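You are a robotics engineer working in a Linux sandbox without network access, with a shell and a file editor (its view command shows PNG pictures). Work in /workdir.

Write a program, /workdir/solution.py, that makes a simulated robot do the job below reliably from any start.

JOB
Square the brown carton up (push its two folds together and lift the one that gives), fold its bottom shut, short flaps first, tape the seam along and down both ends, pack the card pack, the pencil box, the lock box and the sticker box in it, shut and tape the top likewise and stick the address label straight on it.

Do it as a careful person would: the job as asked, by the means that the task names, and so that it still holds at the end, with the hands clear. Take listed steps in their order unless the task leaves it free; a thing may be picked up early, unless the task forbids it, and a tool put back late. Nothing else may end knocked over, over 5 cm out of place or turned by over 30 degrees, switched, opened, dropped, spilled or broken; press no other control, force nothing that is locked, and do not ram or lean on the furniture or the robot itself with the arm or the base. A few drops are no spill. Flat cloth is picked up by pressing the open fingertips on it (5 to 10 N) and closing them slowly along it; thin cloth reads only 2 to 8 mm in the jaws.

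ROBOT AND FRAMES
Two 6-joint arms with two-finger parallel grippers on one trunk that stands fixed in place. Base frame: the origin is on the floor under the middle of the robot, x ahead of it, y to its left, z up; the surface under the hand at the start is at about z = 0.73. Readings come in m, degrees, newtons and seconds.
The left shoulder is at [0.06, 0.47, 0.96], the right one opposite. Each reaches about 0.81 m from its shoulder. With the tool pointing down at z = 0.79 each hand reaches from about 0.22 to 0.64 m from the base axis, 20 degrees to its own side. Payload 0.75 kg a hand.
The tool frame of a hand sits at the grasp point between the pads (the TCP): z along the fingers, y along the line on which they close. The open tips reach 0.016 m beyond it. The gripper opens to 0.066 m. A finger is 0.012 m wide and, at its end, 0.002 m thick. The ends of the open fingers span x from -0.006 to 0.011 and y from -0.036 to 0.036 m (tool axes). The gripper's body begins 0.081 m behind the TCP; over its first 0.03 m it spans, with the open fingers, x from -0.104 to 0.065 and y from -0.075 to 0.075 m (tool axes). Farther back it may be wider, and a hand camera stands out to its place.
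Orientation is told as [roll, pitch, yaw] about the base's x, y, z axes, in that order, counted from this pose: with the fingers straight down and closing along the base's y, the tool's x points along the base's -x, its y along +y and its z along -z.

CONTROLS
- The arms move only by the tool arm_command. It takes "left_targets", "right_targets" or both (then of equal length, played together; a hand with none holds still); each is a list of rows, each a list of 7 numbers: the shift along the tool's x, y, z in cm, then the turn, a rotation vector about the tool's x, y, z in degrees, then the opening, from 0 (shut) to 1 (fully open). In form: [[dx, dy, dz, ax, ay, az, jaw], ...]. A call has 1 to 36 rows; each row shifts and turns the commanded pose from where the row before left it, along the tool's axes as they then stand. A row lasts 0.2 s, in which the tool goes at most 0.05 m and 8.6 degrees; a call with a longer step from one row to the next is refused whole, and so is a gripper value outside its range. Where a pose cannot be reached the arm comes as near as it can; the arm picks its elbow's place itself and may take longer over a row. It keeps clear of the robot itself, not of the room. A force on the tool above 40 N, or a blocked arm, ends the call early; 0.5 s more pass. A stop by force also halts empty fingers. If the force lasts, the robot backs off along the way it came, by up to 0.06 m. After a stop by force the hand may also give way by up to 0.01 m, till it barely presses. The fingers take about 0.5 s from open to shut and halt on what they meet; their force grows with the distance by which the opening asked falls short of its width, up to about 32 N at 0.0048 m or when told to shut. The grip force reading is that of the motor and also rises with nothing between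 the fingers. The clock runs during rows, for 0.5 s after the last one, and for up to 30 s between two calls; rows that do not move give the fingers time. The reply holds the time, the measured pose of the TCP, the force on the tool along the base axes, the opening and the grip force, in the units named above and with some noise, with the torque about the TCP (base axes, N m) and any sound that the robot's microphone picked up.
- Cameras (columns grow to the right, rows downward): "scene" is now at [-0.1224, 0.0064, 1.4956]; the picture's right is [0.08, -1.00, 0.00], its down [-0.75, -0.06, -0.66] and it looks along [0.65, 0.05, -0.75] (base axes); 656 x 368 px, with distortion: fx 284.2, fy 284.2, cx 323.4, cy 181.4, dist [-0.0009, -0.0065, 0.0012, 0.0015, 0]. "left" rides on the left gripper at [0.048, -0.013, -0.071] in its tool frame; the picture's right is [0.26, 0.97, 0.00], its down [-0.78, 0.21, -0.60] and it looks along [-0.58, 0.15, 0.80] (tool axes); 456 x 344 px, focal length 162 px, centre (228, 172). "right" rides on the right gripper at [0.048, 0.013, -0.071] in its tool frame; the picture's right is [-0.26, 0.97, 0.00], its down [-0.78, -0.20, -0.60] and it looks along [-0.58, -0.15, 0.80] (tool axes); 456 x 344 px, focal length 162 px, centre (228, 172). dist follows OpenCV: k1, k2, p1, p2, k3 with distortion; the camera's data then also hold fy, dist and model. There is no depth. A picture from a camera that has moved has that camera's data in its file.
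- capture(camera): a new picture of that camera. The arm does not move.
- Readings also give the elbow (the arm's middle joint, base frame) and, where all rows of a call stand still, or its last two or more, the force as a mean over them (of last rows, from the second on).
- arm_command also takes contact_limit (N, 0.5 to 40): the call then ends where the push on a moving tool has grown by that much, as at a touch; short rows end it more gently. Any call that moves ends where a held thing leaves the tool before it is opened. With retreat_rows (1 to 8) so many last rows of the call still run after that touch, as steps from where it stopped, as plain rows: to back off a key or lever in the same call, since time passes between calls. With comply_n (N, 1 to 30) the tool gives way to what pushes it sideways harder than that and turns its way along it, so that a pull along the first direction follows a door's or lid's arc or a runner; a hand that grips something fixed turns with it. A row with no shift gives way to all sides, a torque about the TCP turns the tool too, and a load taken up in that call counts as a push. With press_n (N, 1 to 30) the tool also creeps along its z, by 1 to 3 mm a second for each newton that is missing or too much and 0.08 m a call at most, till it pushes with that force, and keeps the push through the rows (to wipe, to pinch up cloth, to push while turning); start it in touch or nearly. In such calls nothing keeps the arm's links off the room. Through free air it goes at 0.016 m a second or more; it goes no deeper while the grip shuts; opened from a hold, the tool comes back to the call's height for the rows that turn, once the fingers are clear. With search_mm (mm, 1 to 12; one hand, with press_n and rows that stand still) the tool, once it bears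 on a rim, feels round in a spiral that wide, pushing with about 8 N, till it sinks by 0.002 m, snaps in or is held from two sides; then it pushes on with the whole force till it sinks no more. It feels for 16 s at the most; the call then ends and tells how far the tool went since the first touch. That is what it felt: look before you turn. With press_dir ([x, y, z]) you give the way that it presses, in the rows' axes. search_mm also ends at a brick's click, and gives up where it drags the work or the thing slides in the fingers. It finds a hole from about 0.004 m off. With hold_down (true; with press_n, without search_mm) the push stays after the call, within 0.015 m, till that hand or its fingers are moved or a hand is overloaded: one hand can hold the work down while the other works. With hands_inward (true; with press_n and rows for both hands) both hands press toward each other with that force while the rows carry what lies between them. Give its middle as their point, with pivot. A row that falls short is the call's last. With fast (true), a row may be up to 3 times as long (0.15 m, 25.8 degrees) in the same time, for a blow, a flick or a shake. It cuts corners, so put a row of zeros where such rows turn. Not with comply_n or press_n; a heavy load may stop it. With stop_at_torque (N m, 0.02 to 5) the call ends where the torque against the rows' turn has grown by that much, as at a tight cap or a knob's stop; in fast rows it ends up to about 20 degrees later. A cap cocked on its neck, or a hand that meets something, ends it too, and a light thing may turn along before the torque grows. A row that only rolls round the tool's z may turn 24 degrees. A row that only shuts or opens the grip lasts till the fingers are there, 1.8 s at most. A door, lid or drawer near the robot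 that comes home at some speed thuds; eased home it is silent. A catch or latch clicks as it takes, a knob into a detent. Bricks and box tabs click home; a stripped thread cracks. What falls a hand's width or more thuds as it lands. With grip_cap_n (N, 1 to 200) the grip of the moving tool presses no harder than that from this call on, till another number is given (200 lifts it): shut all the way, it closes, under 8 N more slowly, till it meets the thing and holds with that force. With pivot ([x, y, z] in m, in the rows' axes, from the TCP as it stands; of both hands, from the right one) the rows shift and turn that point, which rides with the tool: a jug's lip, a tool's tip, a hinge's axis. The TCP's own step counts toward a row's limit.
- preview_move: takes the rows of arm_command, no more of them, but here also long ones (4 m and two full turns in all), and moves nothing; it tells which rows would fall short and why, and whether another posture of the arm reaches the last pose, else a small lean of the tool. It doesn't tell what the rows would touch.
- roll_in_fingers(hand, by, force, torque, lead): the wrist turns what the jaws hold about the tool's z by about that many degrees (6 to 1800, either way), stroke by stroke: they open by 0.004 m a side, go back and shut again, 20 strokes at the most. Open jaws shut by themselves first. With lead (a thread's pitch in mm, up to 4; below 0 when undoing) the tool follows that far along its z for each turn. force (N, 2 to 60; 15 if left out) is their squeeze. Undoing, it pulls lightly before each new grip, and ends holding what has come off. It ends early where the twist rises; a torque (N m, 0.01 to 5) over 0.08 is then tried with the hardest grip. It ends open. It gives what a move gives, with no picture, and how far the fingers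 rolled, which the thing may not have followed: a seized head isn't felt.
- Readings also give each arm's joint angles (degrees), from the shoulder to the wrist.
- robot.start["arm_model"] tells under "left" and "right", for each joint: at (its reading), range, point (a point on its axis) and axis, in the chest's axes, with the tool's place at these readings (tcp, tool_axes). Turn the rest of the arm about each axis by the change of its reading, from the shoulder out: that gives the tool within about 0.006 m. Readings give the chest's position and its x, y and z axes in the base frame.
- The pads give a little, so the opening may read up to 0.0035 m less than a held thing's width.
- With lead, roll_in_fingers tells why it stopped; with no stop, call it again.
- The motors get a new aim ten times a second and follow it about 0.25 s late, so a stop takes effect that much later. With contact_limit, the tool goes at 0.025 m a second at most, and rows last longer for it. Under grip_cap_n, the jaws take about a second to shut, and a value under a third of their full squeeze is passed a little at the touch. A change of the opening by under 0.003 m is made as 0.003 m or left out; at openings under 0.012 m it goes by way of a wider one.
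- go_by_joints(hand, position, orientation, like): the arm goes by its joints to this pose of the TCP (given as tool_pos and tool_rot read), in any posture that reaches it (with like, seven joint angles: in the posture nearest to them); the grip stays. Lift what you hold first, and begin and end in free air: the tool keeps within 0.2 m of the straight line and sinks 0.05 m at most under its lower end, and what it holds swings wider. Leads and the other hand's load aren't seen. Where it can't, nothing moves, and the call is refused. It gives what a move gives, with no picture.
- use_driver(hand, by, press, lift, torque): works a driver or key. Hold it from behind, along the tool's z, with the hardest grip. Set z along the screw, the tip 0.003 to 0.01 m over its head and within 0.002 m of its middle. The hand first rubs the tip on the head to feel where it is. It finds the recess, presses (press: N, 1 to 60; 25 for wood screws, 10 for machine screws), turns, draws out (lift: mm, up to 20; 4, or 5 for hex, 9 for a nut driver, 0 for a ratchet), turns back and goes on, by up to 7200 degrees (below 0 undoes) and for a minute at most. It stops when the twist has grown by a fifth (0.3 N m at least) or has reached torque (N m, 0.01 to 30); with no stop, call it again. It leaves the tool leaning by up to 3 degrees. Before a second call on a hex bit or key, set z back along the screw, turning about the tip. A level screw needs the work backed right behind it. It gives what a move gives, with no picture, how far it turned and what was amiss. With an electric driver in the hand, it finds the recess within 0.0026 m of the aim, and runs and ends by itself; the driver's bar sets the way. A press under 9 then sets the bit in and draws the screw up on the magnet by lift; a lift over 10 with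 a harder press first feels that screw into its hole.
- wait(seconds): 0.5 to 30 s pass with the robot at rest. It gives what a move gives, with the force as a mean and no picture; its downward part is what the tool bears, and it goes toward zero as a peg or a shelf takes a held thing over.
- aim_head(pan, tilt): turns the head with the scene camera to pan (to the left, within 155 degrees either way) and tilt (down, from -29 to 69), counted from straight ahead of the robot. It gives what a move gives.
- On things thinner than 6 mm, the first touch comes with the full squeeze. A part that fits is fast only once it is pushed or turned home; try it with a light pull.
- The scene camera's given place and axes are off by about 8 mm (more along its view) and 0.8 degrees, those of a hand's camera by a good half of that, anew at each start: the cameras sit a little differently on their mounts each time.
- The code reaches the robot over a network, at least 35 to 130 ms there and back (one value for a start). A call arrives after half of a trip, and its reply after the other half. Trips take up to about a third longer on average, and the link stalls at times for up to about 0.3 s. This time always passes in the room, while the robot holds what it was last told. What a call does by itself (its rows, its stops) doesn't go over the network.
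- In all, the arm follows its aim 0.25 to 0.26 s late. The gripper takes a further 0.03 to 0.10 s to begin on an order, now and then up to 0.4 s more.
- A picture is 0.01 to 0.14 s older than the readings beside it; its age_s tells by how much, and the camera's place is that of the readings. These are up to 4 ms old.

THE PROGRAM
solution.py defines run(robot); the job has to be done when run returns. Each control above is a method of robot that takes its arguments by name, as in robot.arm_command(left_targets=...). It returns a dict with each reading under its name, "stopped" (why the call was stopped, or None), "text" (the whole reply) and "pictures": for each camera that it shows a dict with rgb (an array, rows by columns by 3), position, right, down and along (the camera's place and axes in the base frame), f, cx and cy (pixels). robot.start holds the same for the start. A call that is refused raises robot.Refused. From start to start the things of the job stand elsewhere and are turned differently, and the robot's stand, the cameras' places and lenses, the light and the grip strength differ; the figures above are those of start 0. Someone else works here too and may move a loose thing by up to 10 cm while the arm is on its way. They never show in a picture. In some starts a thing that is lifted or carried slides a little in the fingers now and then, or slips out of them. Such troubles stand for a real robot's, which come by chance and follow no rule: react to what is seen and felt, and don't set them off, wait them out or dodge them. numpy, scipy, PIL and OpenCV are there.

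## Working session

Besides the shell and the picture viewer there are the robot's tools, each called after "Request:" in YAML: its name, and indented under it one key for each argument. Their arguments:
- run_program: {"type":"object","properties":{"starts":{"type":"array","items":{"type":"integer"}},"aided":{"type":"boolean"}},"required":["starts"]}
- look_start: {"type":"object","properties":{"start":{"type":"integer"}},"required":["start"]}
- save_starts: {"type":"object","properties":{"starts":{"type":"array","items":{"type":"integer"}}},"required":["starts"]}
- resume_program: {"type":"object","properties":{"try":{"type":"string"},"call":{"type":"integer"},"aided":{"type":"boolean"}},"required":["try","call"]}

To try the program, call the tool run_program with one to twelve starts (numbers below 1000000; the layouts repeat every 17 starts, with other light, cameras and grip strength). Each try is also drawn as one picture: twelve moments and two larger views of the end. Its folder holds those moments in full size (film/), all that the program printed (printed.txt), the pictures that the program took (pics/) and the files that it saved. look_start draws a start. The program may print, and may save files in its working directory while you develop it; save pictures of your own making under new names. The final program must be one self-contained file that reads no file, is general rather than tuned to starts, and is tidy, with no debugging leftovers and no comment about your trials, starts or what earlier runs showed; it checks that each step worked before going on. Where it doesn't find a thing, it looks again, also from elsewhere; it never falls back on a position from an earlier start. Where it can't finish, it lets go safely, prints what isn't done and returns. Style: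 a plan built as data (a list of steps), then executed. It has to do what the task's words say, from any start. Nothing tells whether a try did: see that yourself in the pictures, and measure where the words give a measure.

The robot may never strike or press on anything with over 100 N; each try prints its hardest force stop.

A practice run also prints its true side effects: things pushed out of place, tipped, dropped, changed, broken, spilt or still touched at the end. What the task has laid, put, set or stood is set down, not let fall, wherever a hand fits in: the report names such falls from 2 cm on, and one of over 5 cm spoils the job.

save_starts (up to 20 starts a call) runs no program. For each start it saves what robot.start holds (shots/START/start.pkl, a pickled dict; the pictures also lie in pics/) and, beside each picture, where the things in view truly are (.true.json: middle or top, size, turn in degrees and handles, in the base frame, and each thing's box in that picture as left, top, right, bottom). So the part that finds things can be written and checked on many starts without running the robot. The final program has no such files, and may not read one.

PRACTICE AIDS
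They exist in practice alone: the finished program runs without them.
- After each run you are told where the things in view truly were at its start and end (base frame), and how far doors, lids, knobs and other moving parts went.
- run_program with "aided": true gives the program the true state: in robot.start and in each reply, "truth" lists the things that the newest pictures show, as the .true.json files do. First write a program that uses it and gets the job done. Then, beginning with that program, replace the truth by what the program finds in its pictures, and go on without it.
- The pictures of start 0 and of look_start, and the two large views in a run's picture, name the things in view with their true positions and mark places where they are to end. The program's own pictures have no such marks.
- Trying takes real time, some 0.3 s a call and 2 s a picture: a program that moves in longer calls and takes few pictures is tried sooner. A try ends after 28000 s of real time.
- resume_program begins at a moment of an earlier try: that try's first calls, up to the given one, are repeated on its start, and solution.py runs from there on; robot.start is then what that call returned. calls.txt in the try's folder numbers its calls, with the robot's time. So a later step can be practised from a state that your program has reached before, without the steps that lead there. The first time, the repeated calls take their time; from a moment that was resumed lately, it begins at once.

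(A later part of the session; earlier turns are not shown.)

View /workdir/v/a.png

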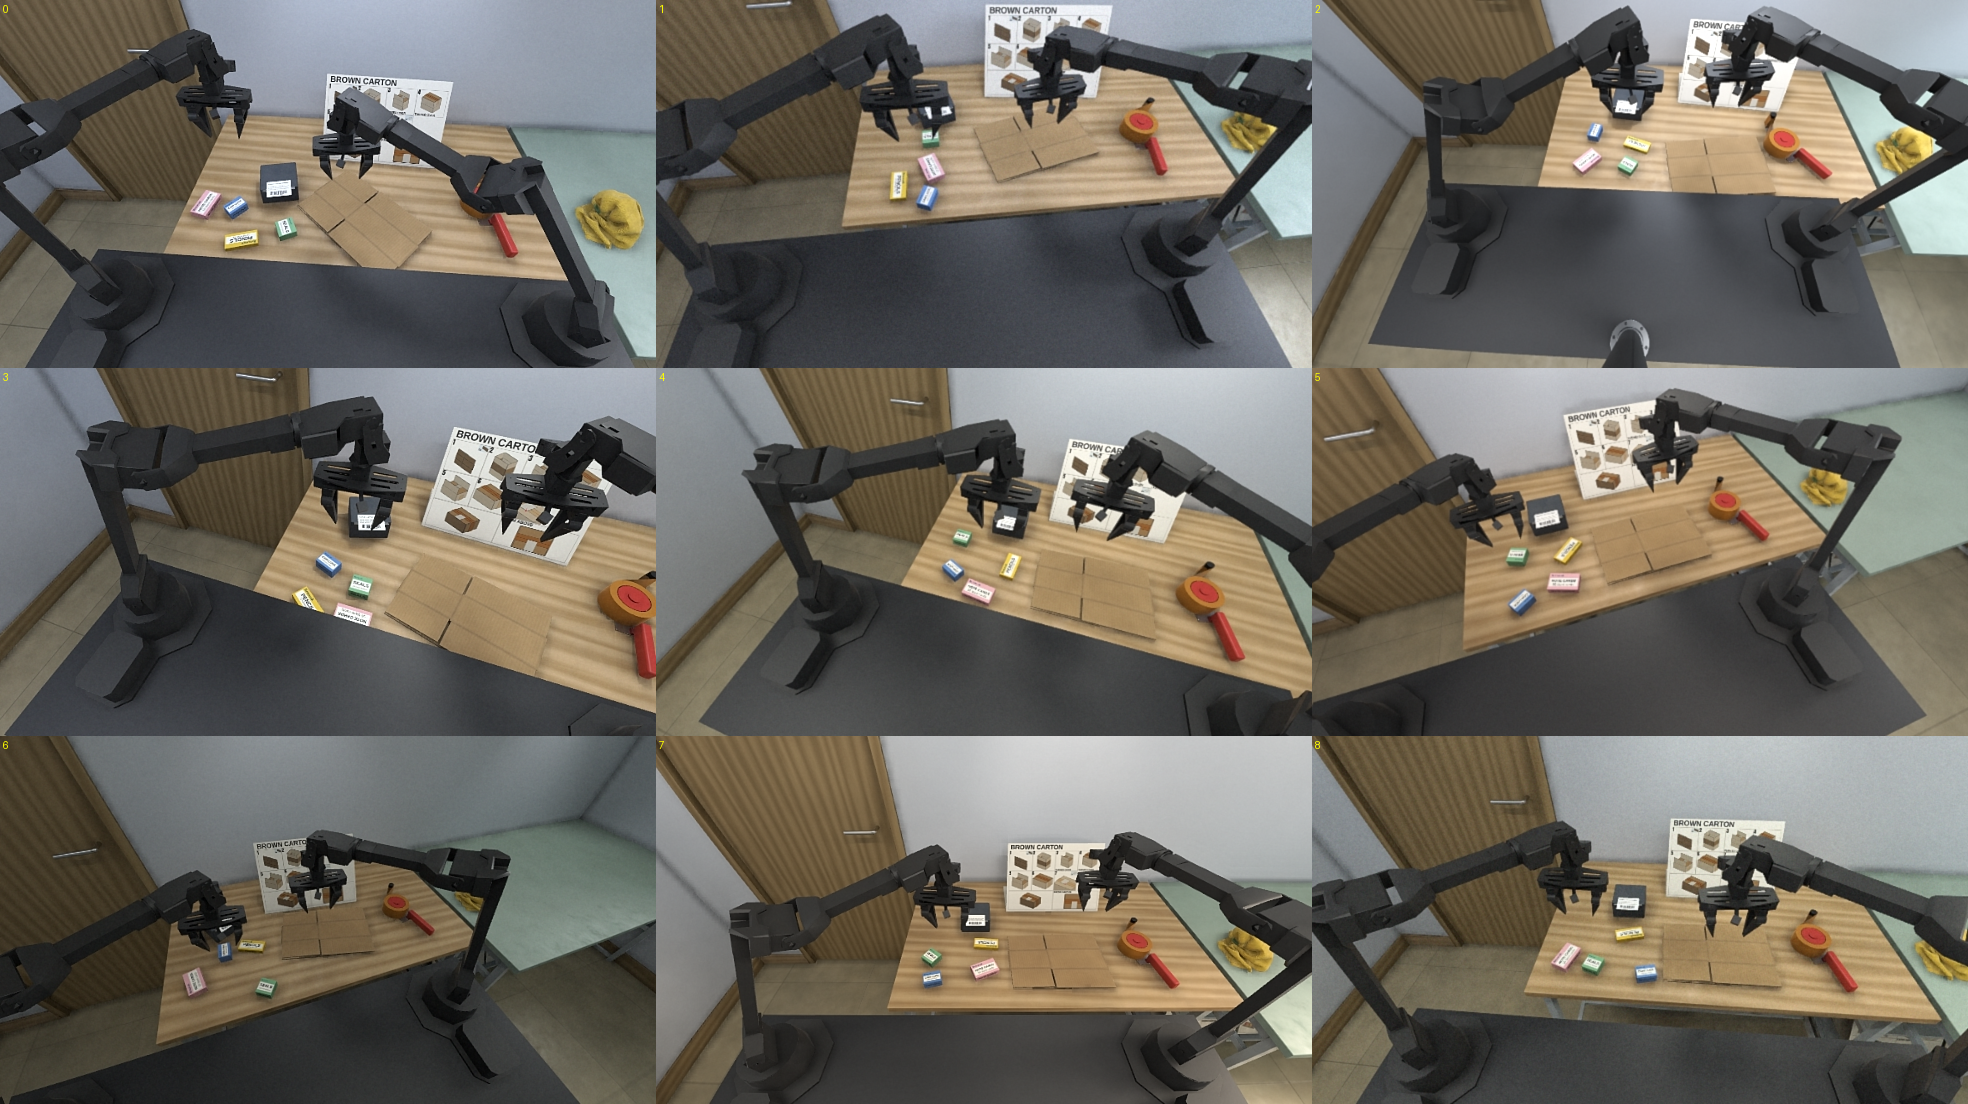

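View /workdir/v/b.png

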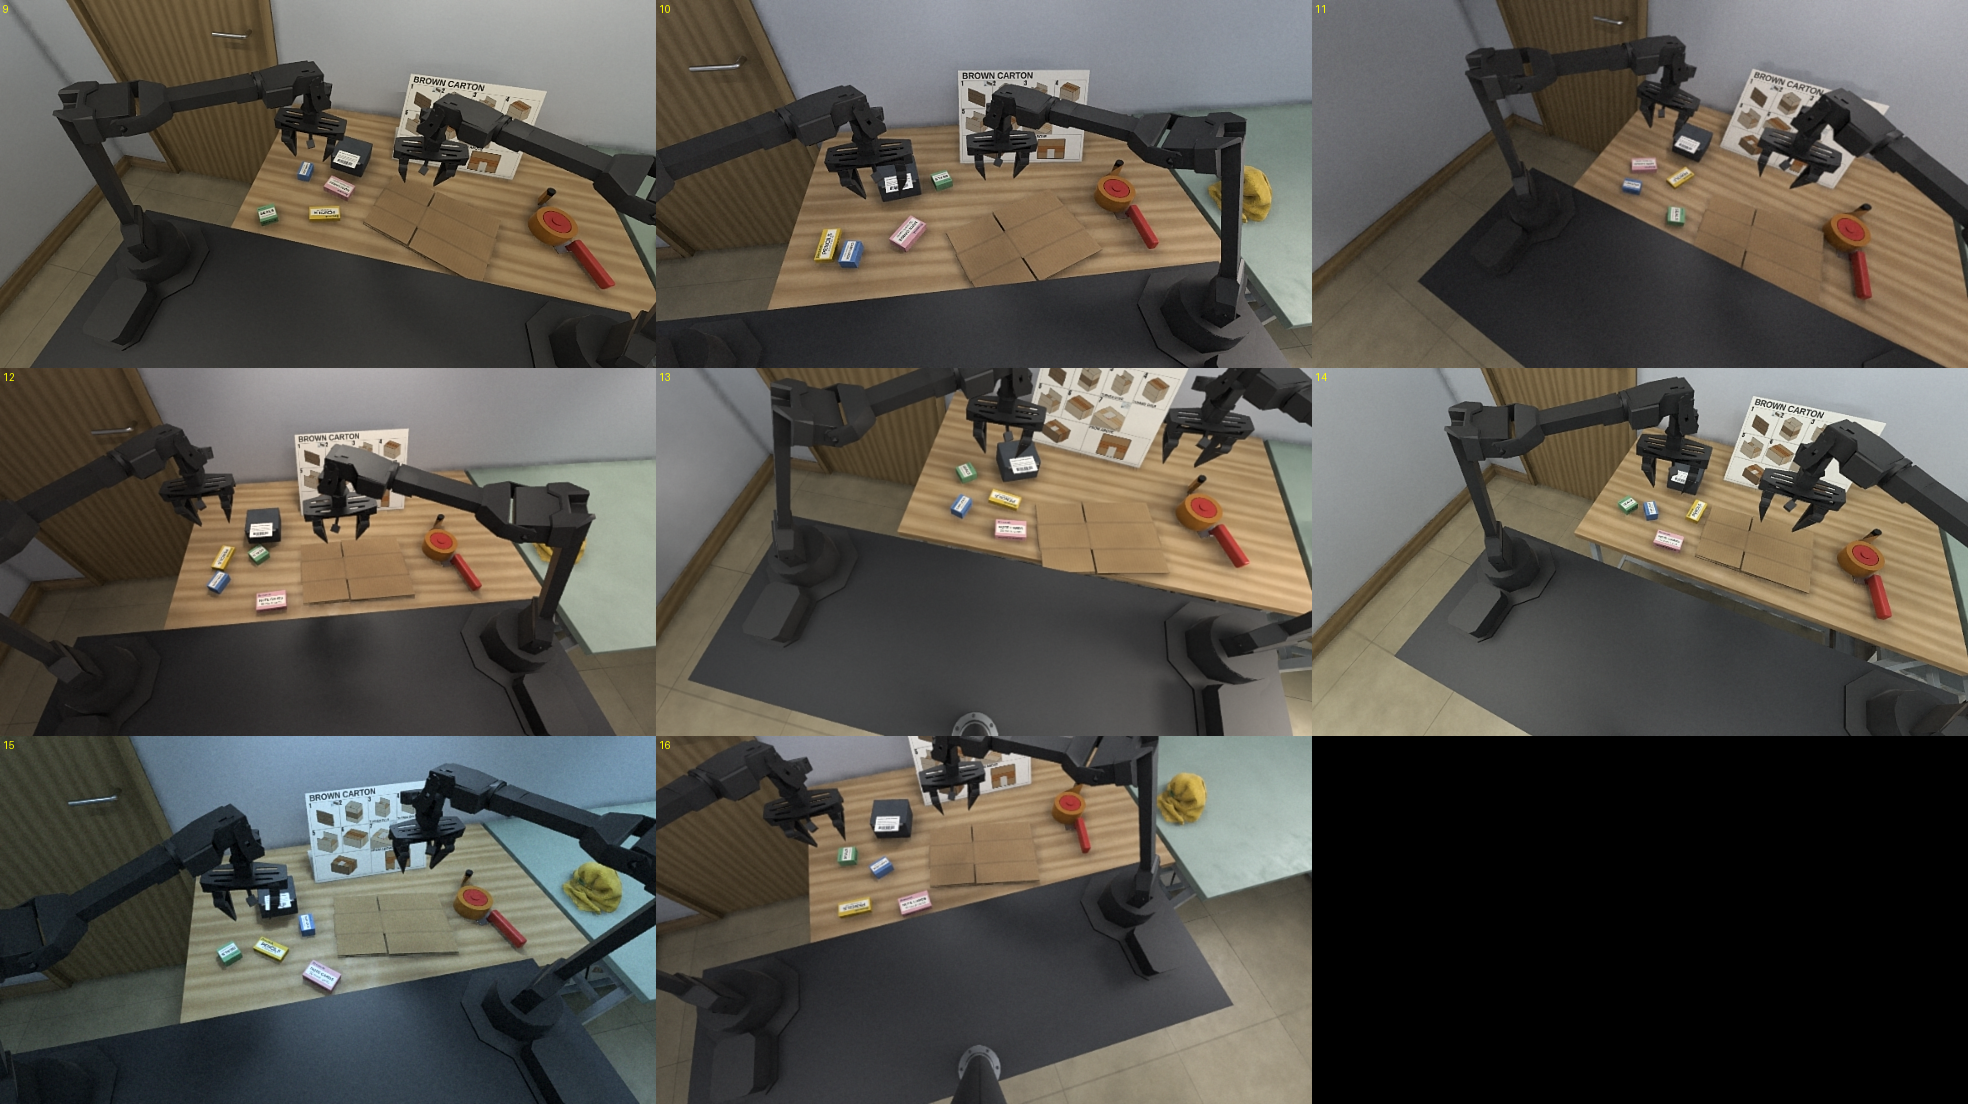

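```bash
cd /workdir && python3 -c "
import json,pickle
for s in range(17):
    T={}
    for c in ['scene','right','left']:
        d=json.load(open(f'shots/{s}/pics/000_{c}.true.json'))
        for t in d['things']: T[t['name']]=t
    st=pickle.load(open(f'shots/{s}/start.pkl','rb'))
    print('==',s, st['pictures']['scene']['position'], st['pictures']['scene']['f'], st['head pan, tilt'], st['chest position'], st['arm_model']['left']['point'][1], st['pictures']['right']['f'])
    for n,t in T.items():
        if 'flap' in n or 'wall' in n: continue
        print('   ',n,t.get('centre',t.get('top')),t.get('size'),t.get('yaw'))
" | head -230
```

```text
== 0 [-0.1224  0.0064  1.4956] 284.2 [4.4, 49.0] [-0.0, -0.0, 0.96] [0.06, 0.47, 0.0] 161.8
    card pack [0.397, 0.423, 0.742] [0.092, 0.056, 0.024] -14.0
    brown carton inside [0.407, 0.0, 0.808] [0.198, 0.138] -134.0
    pencil box [0.278, 0.277, 0.739] [0.096, 0.046, 0.018] 106.0
    lock box [0.389, 0.323, 0.746] [0.062, 0.042, 0.032] -43.0
    sticker box [0.323, 0.151, 0.744] [0.054, 0.054, 0.028] -155.0
    address label [0.429, 0.184, 0.806] [0.076, 0.06, 0.0] -79.0
    label feeder [0.481, 0.194, 0.767] [0.12, 0.118, 0.075] -79.0
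    carton leaflet [0.728, -0.15, 0.863] [0.42, 0.193, 0.265] -93.0
== 1 [-0.1317 -0.0066  1.4843] 293.3 [-5.0, 57.1] [-0.0001, -0.0001, 0.96] [0.06, 0.47, 0.0] 161.8
    card pack [0.416, 0.091, 0.742] [0.092, 0.056, 0.024] 20.0
    brown carton inside [0.45, -0.191, 0.808] [0.198, 0.138] -76.0
    pencil box [0.361, 0.19, 0.739] [0.096, 0.046, 0.018] -179.0
    lock box [0.307, 0.102, 0.746] [0.062, 0.042, 0.032] -22.0
    sticker box [0.537, 0.092, 0.744] [0.054, 0.054, 0.028] 92.0
    address label [0.607, 0.06, 0.806] [0.076, 0.06, 0.0] -75.0
== 2 [-0.1375  0.0025  1.4783] 243.0 [2.1, 61.8] [-0.0, -0.0, 0.9599] [0.06, 0.47, 0.0] 161.8
    brown carton [0.331, -0.217, 0.732] [0.21, 0.091, 0.004] -84.0
    card pack [0.332, 0.184, 0.742] [0.092, 0.056, 0.024] 138.0
    brown carton inside [0.292, -0.221, 0.808] [0.198, 0.138] -84.0
    pencil box [0.416, 0.005, 0.739] [0.096, 0.046, 0.018] -109.0
    lock box [0.463, 0.171, 0.746] [0.062, 0.042, 0.032] -12.0
    sticker box [0.318, 0.035, 0.744] [0.054, 0.054, 0.028] 61.0
    address label [0.545, 0.053, 0.806] [0.076, 0.06, 0.0] -96.0
    label feeder [0.598, 0.048, 0.767] [0.12, 0.118, 0.075] -96.0
== 3 [-0.1288  0.0256  1.492 ] 316.5 [18.1, 51.4] [-0.0001, 0.0001, 0.96] [0.06, 0.47, 0.0] 161.8
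    card pack [0.226, 0.067, 0.742] [0.092, 0.056, 0.024] 90.0
    brown carton inside [0.321, -0.129, 0.808] [0.198, 0.138] -107.0
    pencil box [0.23, 0.187, 0.739] [0.096, 0.046, 0.018] -130.0
    lock box [0.367, 0.175, 0.746] [0.062, 0.042, 0.032] -114.0
    sticker box [0.324, 0.07, 0.744] [0.054, 0.054, 0.028] -90.0
    address label [0.509, 0.091, 0.806] [0.076, 0.06, 0.0] -72.0
    carton leaflet [0.695, -0.272, 0.863] [0.42, 0.193, 0.265] -94.0
    label feeder [0.56, 0.107, 0.767] [0.12, 0.118, 0.075] -72.0
== 4 [-0.1273  0.0219  1.4925] 263.3 [15.4, 51.1] [0.0002, 0.0001, 0.9601] [0.06, 0.47, 0.0] 161.8
    card pack [0.268, 0.144, 0.742] [0.092, 0.056, 0.024] -98.0
    brown carton inside [0.347, -0.125, 0.808] [0.198, 0.138] -90.0
    pencil box [0.395, 0.068, 0.739] [0.096, 0.046, 0.018] -7.0
    lock box [0.321, 0.248, 0.746] [0.062, 0.042, 0.032] 62.0
    sticker box [0.466, 0.265, 0.744] [0.054, 0.054, 0.028] -93.0
    address label [0.53, 0.11, 0.806] [0.076, 0.06, 0.0] -90.0
    label feeder [0.583, 0.11, 0.767] [0.12, 0.118, 0.075] -90.0
== 5 [-0.1298 -0.0256  1.4909] 284.8 [-18.3, 52.2] [0.0, 0.0002, 0.9601] [0.06, 0.47, 0.0] 161.8
    brown carton [0.437, -0.175, 0.732] [0.21, 0.091, 0.004] -90.0
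    card pack [0.358, 0.052, 0.742] [0.092, 0.056, 0.024] -109.0
    brown carton inside [0.397, -0.175, 0.808] [0.198, 0.138] -90.0
    pencil box [0.478, 0.019, 0.739] [0.096, 0.046, 0.018] 134.0
    lock box [0.33, 0.179, 0.746] [0.062, 0.042, 0.032] 126.0
    sticker box [0.502, 0.18, 0.744] [0.054, 0.054, 0.028] 69.0
    address label [0.58, 0.06, 0.806] [0.076, 0.06, 0.0] -90.0
    label feeder [0.633, 0.06, 0.767] [0.12, 0.118, 0.075] -90.0
== 6 [-0.1241 -0.0289  1.5   ] 241.6 [-19.2, 46.0] [0.0, -0.0001, 0.96] [0.06, 0.47, 0.0] 161.8
    card pack [0.413, 0.239, 0.742] [0.092, 0.056, 0.024] 15.0
    brown carton inside [0.474, -0.18, 0.808] [0.198, 0.138] -103.0
    pencil box [0.509, 0.035, 0.739] [0.096, 0.046, 0.018] -113.0
    lock box [0.508, 0.134, 0.746] [0.062, 0.042, 0.032] 0.0
    sticker box [0.314, 0.01, 0.744] [0.054, 0.054, 0.028] -122.0
    address label [0.601, 0.111, 0.806] [0.076, 0.06, 0.0] -60.0
    label feeder [0.647, 0.138, 0.767] [0.12, 0.118, 0.075] -60.0
    carton leaflet [0.744, -0.262, 0.863] [0.42, 0.193, 0.265] -97.0
== 7 [-1.1770e-01 -3.0000e-04  1.5025e+00] 245.8 [-0.2, 44.4] [0.0, 0.0001, 0.9601] [0.06, 0.47, 0.0] 161.8
    brown carton [0.437, -0.225, 0.732] [0.21, 0.091, 0.004] -90.0
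    card pack [0.388, -0.025, 0.742] [0.092, 0.056, 0.024] -67.0
    brown carton inside [0.397, -0.225, 0.808] [0.198, 0.138] -90.0
    pencil box [0.51, -0.033, 0.739] [0.096, 0.046, 0.018] 86.0
    lock box [0.345, 0.16, 0.746] [0.062, 0.042, 0.032] -77.0
    sticker box [0.44, 0.176, 0.744] [0.054, 0.054, 0.028] -127.0
    address label [0.58, 0.01, 0.806] [0.076, 0.06, 0.0] -90.0
    red tape gun [0.456, -0.626, 0.759] [0.307, 0.125, 0.058] 10.0
== 8 [-0.1187  0.0059  1.5014] 283.4 [3.9, 45.2] [-0.0, 0.0001, 0.9598] [0.06, 0.47, 0.0] 161.8
    brown carton [0.487, -0.125, 0.732] [0.21, 0.091, 0.004] -90.0
    card pack [0.426, 0.295, 0.742] [0.092, 0.056, 0.024] -21.0
    brown carton inside [0.447, -0.125, 0.808] [0.198, 0.138] -90.0
    pencil box [0.541, 0.098, 0.739] [0.096, 0.046, 0.018] 105.0
    lock box [0.379, 0.031, 0.746] [0.062, 0.042, 0.032] -77.0
    sticker box [0.402, 0.201, 0.744] [0.054, 0.054, 0.028] -108.0
    address label [0.63, 0.11, 0.806] [0.076, 0.06, 0.0] -90.0
    label feeder [0.683, 0.11, 0.767] [0.12, 0.118, 0.075] -90.0
== 9 [-0.1263  0.0185  1.4929] 277.4 [12.9, 50.9] [-0.0001, -0.0001, 0.96] [0.06, 0.47, 0.0] 161.8
    brown carton [0.41, -0.137, 0.732] [0.21, 0.091, 0.004] -111.0
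    card pack [0.446, 0.098, 0.742] [0.092, 0.056, 0.024] 72.0
    brown carton inside [0.373, -0.123, 0.808] [0.198, 0.138] -111.0
    pencil box [0.336, 0.124, 0.739] [0.096, 0.046, 0.018] 105.0
    lock box [0.489, 0.228, 0.746] [0.062, 0.042, 0.032] 178.0
    sticker box [0.289, 0.298, 0.744] [0.054, 0.054, 0.028] -57.0
    address label [0.526, 0.091, 0.806] [0.076, 0.06, 0.0] -101.0
    label feeder [0.578, 0.081, 0.767] [0.12, 0.118, 0.075] -101.0
== 10 [-0.1209 -0.0104  1.4983] 318.2 [-6.9, 47.2] [-0.0001, 0.0002, 0.96] [0.06, 0.47, 0.0] 161.8
    brown carton [0.315, -0.118, 0.732] [0.21, 0.091, 0.004] -70.0
    card pack [0.396, 0.122, 0.742] [0.092, 0.056, 0.024] 142.0
    brown carton inside [0.278, -0.132, 0.808] [0.198, 0.138] -70.0
    pencil box [0.384, 0.336, 0.739] [0.096, 0.046, 0.018] -3.0
    lock box [0.345, 0.268, 0.746] [0.062, 0.042, 0.032] 172.0
    sticker box [0.587, 0.022, 0.744] [0.054, 0.054, 0.028] 108.0
    address label [0.533, 0.145, 0.806] [0.076, 0.06, 0.0] -81.0
    label feeder [0.585, 0.154, 0.767] [0.12, 0.118, 0.075] -81.0
== 11 [-0.1365  0.0377  1.4893] 254.6 [28.2, 53.4] [-0.0001, -0.0001, 0.96] [0.06, 0.47, 0.0] 161.8
    brown carton [0.326, -0.064, 0.732] [0.21, 0.091, 0.004] -88.0
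    card pack [0.43, 0.313, 0.742] [0.092, 0.056, 0.024] 121.0
    brown carton inside [0.286, -0.066, 0.808] [0.198, 0.138] -88.0
    pencil box [0.443, 0.17, 0.739] [0.096, 0.046, 0.018] 156.0
    lock box [0.32, 0.303, 0.746] [0.062, 0.042, 0.032] -75.0
    sticker box [0.286, 0.12, 0.744] [0.054, 0.054, 0.028] -159.0
    address label [0.551, 0.196, 0.806] [0.076, 0.06, 0.0] -93.0
    label feeder [0.604, 0.193, 0.767] [0.12, 0.118, 0.075] -93.0
== 12 [-0.1261 -0.0074  1.4909] 268.4 [-5.2, 52.2] [0.0, -0.0, 0.96] [0.06, 0.47, 0.0] 161.8
    card pack [0.282, 0.125, 0.742] [0.092, 0.056, 0.024] -87.0
    brown carton inside [0.347, -0.075, 0.808] [0.198, 0.138] -90.0
    pencil box [0.469, 0.301, 0.739] [0.096, 0.046, 0.018] 163.0
    lock box [0.365, 0.3, 0.746] [0.062, 0.042, 0.032] 152.0
    sticker box [0.468, 0.176, 0.744] [0.054, 0.054, 0.028] 128.0
    address label [0.53, 0.16, 0.806] [0.076, 0.06, 0.0] -90.0
    label feeder [0.583, 0.16, 0.767] [0.12, 0.118, 0.075] -90.0
== 13 [-0.1395  0.0147  1.4779] 285.7 [12.3, 62.2] [0.0001, 0.0, 0.96] [0.06, 0.47, 0.0] 161.8
    brown carton [0.345, -0.176, 0.732] [0.21, 0.091, 0.004] -77.0
    card pack [0.321, 0.011, 0.742] [0.092, 0.056, 0.024] -82.0
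    brown carton inside [0.306, -0.185, 0.808] [0.198, 0.138] -77.0
    pencil box [0.429, 0.049, 0.739] [0.096, 0.046, 0.018] 82.0
    lock box [0.369, 0.176, 0.746] [0.062, 0.042, 0.032] -16.0
    sticker box [0.507, 0.195, 0.744] [0.054, 0.054, 0.028] -141.0
    address label [0.527, 0.012, 0.806] [0.076, 0.06, 0.0] -66.0
    red tape gun [0.474, -0.565, 0.759] [0.307, 0.125, 0.058] 24.0
    label feeder [0.576, 0.034, 0.767] [0.12, 0.118, 0.075] -66.0
== 14 [-0.1386  0.029   1.4829] 266.0 [23.0, 58.1] [-0.0001, -0.0, 0.9601] [0.06, 0.47, 0.0] 161.8
    card pack [0.382, 0.125, 0.742] [0.092, 0.056, 0.024] -87.0
    brown carton inside [0.447, -0.075, 0.808] [0.198, 0.138] -90.0
    pencil box [0.55, 0.074, 0.739] [0.096, 0.046, 0.018] -6.0
    lock box [0.482, 0.229, 0.746] [0.062, 0.042, 0.032] 33.0
    sticker box [0.477, 0.318, 0.744] [0.054, 0.054, 0.028] -27.0
    address label [0.63, 0.16, 0.806] [0.076, 0.06, 0.0] -90.0
== 15 [-0.1252 -0.0171  1.4937] 305.3 [-11.8, 50.2] [0.0001, 0.0001, 0.9601] [0.06, 0.47, 0.0] 161.8
    card pack [0.281, -0.081, 0.742] [0.092, 0.056, 0.024] -132.0
    brown carton inside [0.404, -0.254, 0.808] [0.198, 0.138] -99.0
    pencil box [0.401, 0.05, 0.739] [0.096, 0.046, 0.018] -128.0
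    lock box [0.466, -0.069, 0.746] [0.062, 0.042, 0.032] -179.0
    sticker box [0.407, 0.171, 0.744] [0.054, 0.054, 0.028] 117.0
    address label [0.53, 0.01, 0.806] [0.076, 0.06, 0.0] -90.0
    label feeder [0.583, 0.01, 0.767] [0.12, 0.118, 0.075] -90.0
    red tape gun [0.406, -0.626, 0.759] [0.307, 0.125, 0.058] 10.0
== 16 [-0.1445 -0.0173  1.4742] 270.4 [-15.5, 65.2] [0.0, -0.0, 0.9601] [0.06, 0.47, 0.0] 161.8
    brown carton [0.415, -0.104, 0.732] [0.21, 0.091, 0.004] -102.0
    card pack [0.267, 0.075, 0.742] [0.092, 0.056, 0.024] -86.0
    brown carton inside [0.376, -0.096, 0.808] [0.198, 0.138] -102.0
    pencil box [0.305, 0.257, 0.739] [0.096, 0.046, 0.018] 88.0
    lock box [0.425, 0.158, 0.746] [0.062, 0.042, 0.032] 114.0
    sticker box [0.502, 0.262, 0.744] [0.054, 0.054, 0.028] -9.0
    address label [0.546, 0.105, 0.806] [0.076, 0.06, 0.0] -104.0
    label feeder [0.598, 0.093, 0.767] [0.12, 0.118, 0.075] -104.0
```

```bash
cd /workdir && python3 -c "
import json,pickle
for s in [1,3,7,13]:
    T={}
    for c in ['scene','right','left']:
        d=json.load(open(f'shots/{s}/pics/000_{c}.true.json'))
        for t in d['things']: T[t['name']]=t
    print('==',s)
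    for n,t in T.items():
        t.pop('box',None)
        if 'flap' in n or 'wall' in n or 'tape' in n or 'gun' in n or 'inside' in n: print('  ',t)
"
```

```text
== 1
   {'name': 'brown carton inside', 'top': [0.45, -0.191, 0.808], 'size': [0.198, 0.138], 'yaw': -76.0}
   {'name': 'brown carton left bottom flap', 'centre': [0.404, -0.172, 0.738], 'handles': [[0.381, -0.202, 0.739]], 'moves': 'turns', 'axis': [0.23, -0.97, 0.03], 'pivot': [0.441, -0.163, 0.738], 'now': 0.0, 'shut_open': [90.0, 0.0]}
   {'name': 'brown carton front bottom flap', 'centre': [0.407, -0.202, 0.732], 'handles': [[0.37, -0.176, 0.732]], 'moves': 'turns', 'axis': [-0.23, 0.97, 0.0], 'pivot': [0.444, -0.193, 0.732], 'now': 0.0, 'shut_open': [90.0, 0.0]}
   {'name': 'brown carton left wall', 'centre': [0.482, -0.153, 0.738], 'moves': 'turns', 'axis': [-0.97, -0.23, 0.0], 'pivot': [0.499, -0.226, 0.739], 'now': 2.0, 'shut_open': [90.0, 0.0]}
   {'name': 'brown carton back bottom flap', 'centre': [0.442, -0.348, 0.741], 'handles': [[0.421, -0.388, 0.741]], 'moves': 'turns', 'axis': [0.23, -0.97, 0.0], 'pivot': [0.479, -0.339, 0.741], 'now': 0.0, 'shut_open': [90.0, 0.0]}
   {'name': 'brown carton back wall', 'centre': [0.524, -0.328, 0.741], 'moves': 'turns', 'axis': [-0.97, -0.23, 0.0], 'pivot': [0.548, -0.43, 0.739], 'now': 178.0, 'shut_open': [90.0, 0.0]}
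   {'name': 'brown carton left top flap', 'centre': [0.559, -0.134, 0.738], 'handles': [[0.588, -0.127, 0.738]], 'moves': 'turns', 'axis': [-0.23, 0.97, -0.03], 'pivot': [0.522, -0.143, 0.738], 'now': 0.0, 'shut_open': [90.0, 0.0]}
   {'name': 'brown carton front top flap', 'centre': [0.57, -0.163, 0.732], 'handles': [[0.599, -0.156, 0.732]], 'moves': 'turns', 'axis': [0.23, -0.97, 0.0], 'pivot': [0.533, -0.172, 0.732], 'now': 0.0, 'shut_open': [90.0, 0.0]}
   {'name': 'brown carton back top flap', 'centre': [0.605, -0.308, 0.741], 'handles': [[0.634, -0.301, 0.741]], 'moves': 'turns', 'axis': [-0.23, 0.97, 0.0], 'pivot': [0.568, -0.317, 0.741], 'now': 0.0, 'shut_open': [90.0, 0.0]}
== 3
   {'name': 'brown carton inside', 'top': [0.321, -0.129, 0.808], 'size': [0.198, 0.138], 'yaw': -107.0}
   {'name': 'brown carton back wall', 'centre': [0.314, -0.284, 0.741], 'moves': 'turns', 'axis': [-0.95, 0.3, 0.0], 'pivot': [0.283, -0.384, 0.739], 'now': 178.0, 'shut_open': [90.0, 0.0]}
   {'name': 'brown carton back top flap', 'centre': [0.394, -0.309, 0.741], 'handles': [[0.423, -0.318, 0.741]], 'moves': 'turns', 'axis': [0.3, 0.95, 0.0], 'pivot': [0.358, -0.298, 0.741], 'now': 0.0, 'shut_open': [90.0, 0.0]}
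   {'name': 'brown carton left wall', 'centre': [0.368, -0.112, 0.738], 'moves': 'turns', 'axis': [-0.95, 0.3, 0.0], 'pivot': [0.346, -0.184, 0.739], 'now': 2.0, 'shut_open': [90.0, 0.0]}
   {'name': 'brown carton front top flap', 'centre': [0.439, -0.166, 0.732], 'handles': [[0.468, -0.175, 0.732]], 'moves': 'turns', 'axis': [-0.3, -0.95, 0.0], 'pivot': [0.403, -0.155, 0.732], 'now': 0.0, 'shut_open': [90.0, 0.0]}
   {'name': 'brown carton left top flap', 'centre': [0.445, -0.136, 0.738], 'handles': [[0.473, -0.145, 0.738]], 'moves': 'turns', 'axis': [0.3, 0.95, -0.03], 'pivot': [0.408, -0.125, 0.738], 'now': 0.0, 'shut_open': [90.0, 0.0]}
   {'name': 'brown carton back bottom flap', 'centre': [0.234, -0.259, 0.741], 'handles': [[0.196, -0.283, 0.741]], 'moves': 'turns', 'axis': [-0.3, -0.95, 0.0], 'pivot': [0.271, -0.27, 0.741], 'now': 0.0, 'shut_open': [90.0, 0.0]}
   {'name': 'brown carton front bottom flap', 'centre': [0.279, -0.116, 0.732], 'handles': [[0.261, -0.075, 0.732]], 'moves': 'turns', 'axis': [0.3, 0.95, 0.0], 'pivot': [0.316, -0.127, 0.732], 'now': 0.0, 'shut_open': [90.0, 0.0]}
   {'name': 'brown carton left bottom flap', 'centre': [0.292, -0.088, 0.738], 'handles': [[0.256, -0.102, 0.739]], 'moves': 'turns', 'axis': [-0.3, -0.95, 0.03], 'pivot': [0.328, -0.1, 0.738], 'now': 0.0, 'shut_open': [90.0, 0.0]}
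== 7
   {'name': 'brown carton inside', 'top': [0.397, -0.225, 0.808], 'size': [0.198, 0.138], 'yaw': -90.0}
   {'name': 'brown carton back wall', 'centre': [0.437, -0.375, 0.741], 'moves': 'turns', 'axis': [-1.0, 0.0, 0.0], 'pivot': [0.437, -0.48, 0.739], 'now': 178.0, 'shut_open': [90.0, 0.0]}
   {'name': 'brown carton back bottom flap', 'centre': [0.353, -0.375, 0.741], 'handles': [[0.323, -0.409, 0.741]], 'moves': 'turns', 'axis': [0.0, -1.0, 0.0], 'pivot': [0.391, -0.375, 0.741], 'now': 0.0, 'shut_open': [90.0, 0.0]}
   {'name': 'brown carton back top flap', 'centre': [0.521, -0.375, 0.741], 'handles': [[0.551, -0.375, 0.741]], 'moves': 'turns', 'axis': [0.0, 1.0, 0.0], 'pivot': [0.483, -0.375, 0.741], 'now': 0.0, 'shut_open': [90.0, 0.0]}
   {'name': 'brown carton front bottom flap', 'centre': [0.353, -0.225, 0.732], 'handles': [[0.323, -0.191, 0.732]], 'moves': 'turns', 'axis': [0.0, 1.0, 0.0], 'pivot': [0.391, -0.225, 0.732], 'now': 0.0, 'shut_open': [90.0, 0.0]}
   {'name': 'brown carton left wall', 'centre': [0.437, -0.195, 0.738], 'moves': 'turns', 'axis': [-1.0, 0.0, 0.0], 'pivot': [0.437, -0.27, 0.739], 'now': 2.0, 'shut_open': [90.0, 0.0]}
   {'name': 'brown carton left bottom flap', 'centre': [0.357, -0.195, 0.738], 'handles': [[0.327, -0.219, 0.739]], 'moves': 'turns', 'axis': [0.0, -1.0, 0.03], 'pivot': [0.395, -0.195, 0.738], 'now': 0.0, 'shut_open': [90.0, 0.0]}
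   {'name': 'brown carton front top flap', 'centre': [0.521, -0.225, 0.732], 'handles': [[0.551, -0.225, 0.732]], 'moves': 'turns', 'axis': [0.0, -1.0, 0.0], 'pivot': [0.483, -0.225, 0.732], 'now': 0.0, 'shut_open': [90.0, 0.0]}
   {'name': 'brown carton left top flap', 'centre': [0.517, -0.195, 0.738], 'handles': [[0.547, -0.195, 0.738]], 'moves': 'turns', 'axis': [0.0, 1.0, -0.03], 'pivot': [0.479, -0.195, 0.738], 'now': 0.0, 'shut_open': [90.0, 0.0]}
   {'name': 'red tape gun', 'centre': [0.456, -0.626, 0.759], 'size': [0.307, 0.125, 0.058], 'yaw': 10.0, 'tilt': 0, 'foot_top_z': [0.73, 0.788], 'handles': [[0.367, -0.659, 0.759]]}
== 13
   {'name': 'brown carton inside', 'top': [0.306, -0.185, 0.808], 'size': [0.198, 0.138], 'yaw': -77.0}
   {'name': 'brown carton back top flap', 'centre': [0.46, -0.303, 0.741], 'handles': [[0.489, -0.297, 0.741]], 'moves': 'turns', 'axis': [-0.22, 0.97, 0.0], 'pivot': [0.423, -0.312, 0.741], 'now': 0.0, 'shut_open': [90.0, 0.0]}
   {'name': 'brown carton back wall', 'centre': [0.378, -0.322, 0.741], 'moves': 'turns', 'axis': [-0.97, -0.22, 0.0], 'pivot': [0.402, -0.424, 0.739], 'now': 178.0, 'shut_open': [90.0, 0.0]}
   {'name': 'brown carton back bottom flap', 'centre': [0.296, -0.341, 0.741], 'handles': [[0.275, -0.381, 0.741]], 'moves': 'turns', 'axis': [0.22, -0.97, 0.0], 'pivot': [0.334, -0.332, 0.741], 'now': 0.0, 'shut_open': [90.0, 0.0]}
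   {'name': 'brown carton front top flap', 'centre': [0.426, -0.157, 0.732], 'handles': [[0.455, -0.15, 0.732]], 'moves': 'turns', 'axis': [0.22, -0.97, 0.0], 'pivot': [0.389, -0.166, 0.732], 'now': 0.0, 'shut_open': [90.0, 0.0]}
   {'name': 'brown carton left top flap', 'centre': [0.416, -0.129, 0.738], 'handles': [[0.445, -0.122, 0.738]], 'moves': 'turns', 'axis': [-0.22, 0.97, -0.03], 'pivot': [0.378, -0.137, 0.738], 'now': 0.0, 'shut_open': [90.0, 0.0]}
   {'name': 'brown carton left wall', 'centre': [0.338, -0.147, 0.738], 'moves': 'turns', 'axis': [-0.97, -0.22, 0.0], 'pivot': [0.355, -0.22, 0.739], 'now': 2.0, 'shut_open': [90.0, 0.0]}
   {'name': 'red tape gun', 'centre': [0.474, -0.565, 0.759], 'size': [0.307, 0.125, 0.058], 'yaw': 24.0, 'tilt': 0, 'foot_top_z': [0.73, 0.788], 'handles': [[0.395, -0.619, 0.759]]}
   {'name': 'brown carton front bottom flap', 'centre': [0.263, -0.195, 0.732], 'handles': [[0.226, -0.168, 0.732]], 'moves': 'turns', 'axis': [-0.22, 0.97, 0.0], 'pivot': [0.3, -0.186, 0.732], 'now': 0.0, 'shut_open': [90.0, 0.0]}
```

```bash
mkdir -p /workdir/dev && cd /workdir && cat > dev/lib0.py <<'EOF'
import numpy as np, cv2, json, pickle, time
from scipy.spatial.transform import Rotation as Rot
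R0=np.diag([-1.,1.,-1.])
def rpy(r,p,y): return Rot.from_euler('xyz',[r,p,y],degrees=True).as_matrix()@R0
def torpy(R): return Rot.from_matrix(R@R0).as_euler('xyz',degrees=True)
def pose(r,h): return np.array(r[h+'_tool_pos']), rpy(*r[h+'_tool_rot'])
def seg(p0,Ra,p1,Rb,jaw,step=0.04,ang=8.0,n=None):
    rv=Rot.from_matrix(Ra.T@Rb).as_rotvec()
    n=n or max(1,int(np.ceil(max(np.linalg.norm(p1-p0)/step,np.degrees(np.linalg.norm(rv))/ang))))
    rows=[];R=Ra
    for i in range(n):
        d=R.T@(p1-p0)/n
        rows.append([*(d*100),*(np.degrees(rv)/n),jaw]); R=R@Rot.from_rotvec(rv/n).as_matrix()
    return [[float(x) for x in r] for r in rows]
EOF
cat dev/lib0.py > solution.py; cat >> solution.py <<'EOF'
def run(robot):
    r=robot.start
    print([k for k in r.keys()]); print(dir(robot))
    def mv(h,p,R,jaw=1,**k):
        nonlocal r
        p0,Ra=pose(r,h)
        r=robot.arm_command(**{h+'_targets':seg(p0,Ra,np.array(p),R,jaw)},**k)
        print('->',h,p,torpy(R).round(1),r['t'],r[h+'_tool_pos'],r[h+'_tool_rot'],r[h+'_ft_force'],r['stopped'],list(r.get('pictures',{})))
    mv('left',[0.35,0.42,1.0],rpy(0,0,0))
    print(r['text'])
    mv('right',[0.35,-0.55,1.05],rpy(0,0,0))
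    x=robot.capture(camera='scene'); print(x['text'], list(x.keys()))
    x=robot.aim_head(pan=-20,tilt=35); print(x['text'])
    x=robot.capture(camera='scene')
    mv('right',[0.55,-0.35,0.93],rpy(0,-35,0)); robot.capture(camera='right')
    mv('right',[0.62,-0.28,0.95],rpy(0,-35,0)); robot.capture(camera='right')
    mv('right',[0.62,-0.45,0.95],rpy(0,-35,0)); robot.capture(camera='right')
    mv('right',[0.62,-0.28,0.85],rpy(0,-35,0)); robot.capture(camera='right')
    mv('right',[0.62,-0.45,0.85],rpy(0,-35,0)); robot.capture(camera='right')
    mv('right',[0.5,-0.55,0.92],rpy(0,0,0)); robot.capture(camera='right')
    mv('right',[0.5,-0.62,0.88],rpy(0,20,0)); robot.capture(camera='right')
    mv('right',[0.5,-0.52,0.84],rpy(0,0,-70)); robot.capture(camera='right')
    mv('right',[0.5,-0.62,0.92],rpy(0,0,0))
    mv('right',[0.47,-0.72,0.84],rpy(0,0,80)); robot.capture(camera='right')
    mv('right',[0.47,-0.72,0.95],rpy(0,0,0))
    mv('left',[0.50,0.03,0.9],rpy(0,0,0)); robot.capture(camera='left')
    mv('left',[0.52,0.01,0.83],rpy(0,-30,0)); robot.capture(camera='left')
    mv('left',[0.52,0.12,0.85],rpy(0,0,-80)); robot.capture(camera='left')
    mv('left',[0.40,0.1,0.9],rpy(0,0,0))
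    mv('left',[0.3,-0.1,0.8],rpy(0,0,-40)); robot.capture(camera='left')
    mv('left',[0.3,-0.1,0.9],rpy(0,0,-40))
EOF
```

```text
(no output)
```

Request:
run_program:
  starts: [7]
  aided: true

```text
start 7: the program ran to its end; ended at 42 s after 35 calls; force stops 0; side effects: none; picture: runs/002_start7/film.png
truly, at the start (base frame, m): brown carton middle [0.437, -0.225, 0.732], turned -90.0 degrees; card pack middle [0.388, -0.025, 0.742], turned -67.0 degrees; brown carton inside top [0.397, -0.225, 0.808], turned -90.0 degrees; pencil box middle [0.51, -0.033, 0.739], turned 86.0 degrees; lock box middle [0.345, 0.16, 0.746], turned -77.0 degrees; sticker box middle [0.44, 0.176, 0.744], turned -127.0 degrees; address label middle [0.58, 0.01, 0.806], turned -90.0 degrees; brown carton back wall middle [0.437, -0.375, 0.741], turned to 178.0 degrees (shut 90.0, open 0.0); brown carton back bottom flap middle [0.353, -0.375, 0.741], turned to 0.0 degrees (shut 90.0, open 0.0); brown carton back top flap middle [0.521, -0.375, 0.741], turned to 0.0 degrees (shut 90.0, open 0.0); brown carton front bottom flap middle [0.353, -0.225, 0.732], turned to 0.0 degrees (shut 90.0, open 0.0); brown carton left wall middle [0.437, -0.195, 0.738], turned to 2.0 degrees (shut 90.0, open 0.0); brown carton left bottom flap middle [0.357, -0.195, 0.738], turned to 0.0 degrees (shut 90.0, open 0.0); brown carton front top flap middle [0.521, -0.225, 0.732], turned to 0.0 degrees (shut 90.0, open 0.0); brown carton left top flap middle [0.517, -0.195, 0.738], turned to 0.0 degrees (shut 90.0, open 0.0); red tape gun middle [0.456, -0.626, 0.759], turned 10.0 degrees
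truly, at the end (base frame, m): brown carton middle [0.437, -0.225, 0.732], turned -90.0 degrees; card pack middle [0.388, -0.025, 0.742], turned -67.0 degrees; brown carton inside top [0.397, -0.225, 0.808], turned -90.0 degrees; pencil box middle [0.51, -0.033, 0.739], turned 86.0 degrees; lock box middle [0.345, 0.16, 0.746], turned -77.0 degrees; sticker box middle [0.44, 0.176, 0.744], turned -127.0 degrees; address label middle [0.58, 0.01, 0.806], turned -90.0 degrees; brown carton left bottom flap middle [0.357, -0.195, 0.738], turned to 0.0 degrees (shut 90.0, open 0.0); brown carton front bottom flap middle [0.353, -0.225, 0.732], turned to 0.0 degrees (shut 90.0, open 0.0); brown carton left wall middle [0.437, -0.195, 0.738], turned to 2.0 degrees (shut 90.0, open 0.0); red tape gun middle [0.456, -0.626, 0.759], turned 10.0 degrees; brown carton left top flap middle [0.517, -0.195, 0.738], turned to 0.0 degrees (shut 90.0, open 0.0); brown carton front top flap middle [0.521, -0.225, 0.732], turned to 0.0 degrees (shut 90.0, open 0.0); brown carton back bottom flap middle [0.353, -0.375, 0.741], turned to 0.0 degrees (shut 90.0, open 0.0); brown carton back wall middle [0.437, -0.375, 0.741], turned to 178.0 degrees (shut 90.0, open 0.0); label feeder middle [0.633, 0.01, 0.767], turned -90.0 degrees
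truly, parts that move: brown carton back wall turns from 90 (shut) to 0 (open) degrees: 178 at the start, 178 to 178 on the way, 178 at the end; brown carton back bottom flap turns from 90 (shut) to 0 (open) degrees: 0 at the start, 0 to 0 on the way, 0 at the end; brown carton back top flap turns from 90 (shut) to 0 (open) degrees: 0 at the start, 0 to 0 on the way, 0 at the end; brown carton front bottom flap turns from 90 (shut) to 0 (open) degrees: 0 at the start, 0 to 0 on the way, 0 at the end; brown carton left wall turns from 90 (shut) to 0 (open) degrees: 2 at the start, 2 to 2 on the way, 2 at the end; brown carton left bottom flap turns from 90 (shut) to 0 (open) degrees: 0 at the start, 0 to 0 on the way, 0 at the end; brown carton front top flap turns from 90 (shut) to 0 (open) degrees: 0 at the start, 0 to 0 on the way, 0 at the end; brown carton left top flap turns from 90 (shut) to 0 (open) degrees: 0 at the start, 0 to 0 on the way, 0 at the end
left_joint angles: [9.7, -10.8, 0.0, 114.1, 0.8, 76.8, 9.5]
left_elbow: [0.062, 0.47, 1.2662]
right_tool_pos: [0.3527, -0.5481, 1.0487]
right_tool_rot: [0.5, 0.2, 0.0]
right_ft_force: [3.9, -0.2, 1.6]
right_moment: [-0.09, 0.0, -0.04]
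right_finger_gap: 0.0659
right_grip_force: 0.0
right_joint angles: [-15.2, -10.3, 0.0, 103.7, 0.4, 87.0, -15.3]
right_elbow: [0.065, -0.471, 1.266]
chest position: [0.0, 0.0001, 0.9601]
chest axes: [[1.0, 0.0, 0.0], [0.0, 1.0, 0.0], [0.0, 0.0, 1.0]]
head pan, tilt: [-20.0, 34.9]
-> right [0.55, -0.35, 0.93] [  0. -35.   0.] 8.0 [0.543, -0.3546, 0.9298] [-0.6, -34.2, 0.1] [-4.8, -1.7, -0.7] None []
-> right [0.62, -0.28, 0.95] [  0. -35.   0.] 9.3 [0.6196, -0.2801, 0.9508] [-0.4, -35.5, 0.4] [-7.5, -3.7, -1.1] None []
-> right [0.62, -0.45, 0.95] [  0. -35.   0.] 11.1 [0.6258, -0.4478, 0.9413] [0.5, -34.4, -0.4] [8.7, 1.6, 0.0] None []
-> right [0.62, -0.28, 0.85] [  0. -35.   0.] 12.8 [0.6158, -0.2796, 0.857] [-0.1, -35.3, 0.6] [-7.0, -3.0, 0.2] None []
-> right [0.62, -0.45, 0.85] [  0. -35.   0.] 14.5 [0.6213, -0.4502, 0.8424] [0.0, -34.6, -0.1] [8.1, 0.9, -3.1] None []
-> right [0.5, -0.55, 0.92] [0. 0. 0.] 16.3 [0.4967, -0.5453, 0.9137] [1.0, 0.0, -0.2] [-0.4, -0.3, -2.3] None []
-> right [0.5, -0.62, 0.88] [ 0. 20.  0.] 17.6 [0.5031, -0.6203, 0.8929] [0.0, 18.6, -0.2] [-8.7, 2.8, -0.1] None []
-> right [0.5, -0.52, 0.84] [  0.   0. -70.] 20.2 [0.5003, -0.5234, 0.8331] [-1.0, 0.3, -69.5] [6.6, -1.0, -2.1] None []
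-> right [0.5, -0.62, 0.92] [0. 0. 0.] 22.8 [0.4949, -0.6168, 0.9165] [0.3, 0.6, -0.4] [-0.7, 1.2, -2.9] None []
-> right [0.47, -0.72, 0.84] [ 0.  0. 80.] 25.6 [0.4746, -0.7202, 0.85] [-1.4, -0.1, 79.7] [-4.1, 2.8, 0.1] None []
-> right [0.47, -0.72, 0.95] [0. 0. 0.] 28.4 [0.4691, -0.7188, 0.9355] [0.9, 1.2, 1.1] [-0.2, -0.2, -3.5] None []
-> left [0.5, 0.03, 0.9] [0. 0. 0.] 31.5 [0.4869, 0.0711, 0.8996] [1.0, 1.0, -0.1] [2.8, -1.4, 0.1] None []
-> left [0.52, 0.01, 0.83] [  0. -30.   0.] 33.0 [0.519, 0.0081, 0.8385] [-0.5, -30.3, 0.4] [-4.1, 6.2, 0.8] None []
-> left [0.52, 0.12, 0.85] [  0.   0. -80.] 36.1 [0.5217, 0.118, 0.85] [0.6, -0.2, -79.9] [-8.3, 5.4, -0.5] None []
-> left [0.4, 0.1, 0.9] [0. 0. 0.] 38.9 [0.4009, 0.1031, 0.891] [0.5, 0.4, -0.5] [7.0, -6.3, -0.9] None []
-> left [0.3, -0.1, 0.8] [  0.   0. -40.] 40.9 [0.3145, -0.0794, 0.8204] [-0.1, -1.3, -34.5] [-0.3, -2.0, 0.3] None []
-> left [0.3, -0.1, 0.9] [  0.   0. -40.] 41.9 [0.3134, -0.0764, 0.8168] [0.5, -0.3, -34.9] [2.5, -4.9, -1.5] None []
```

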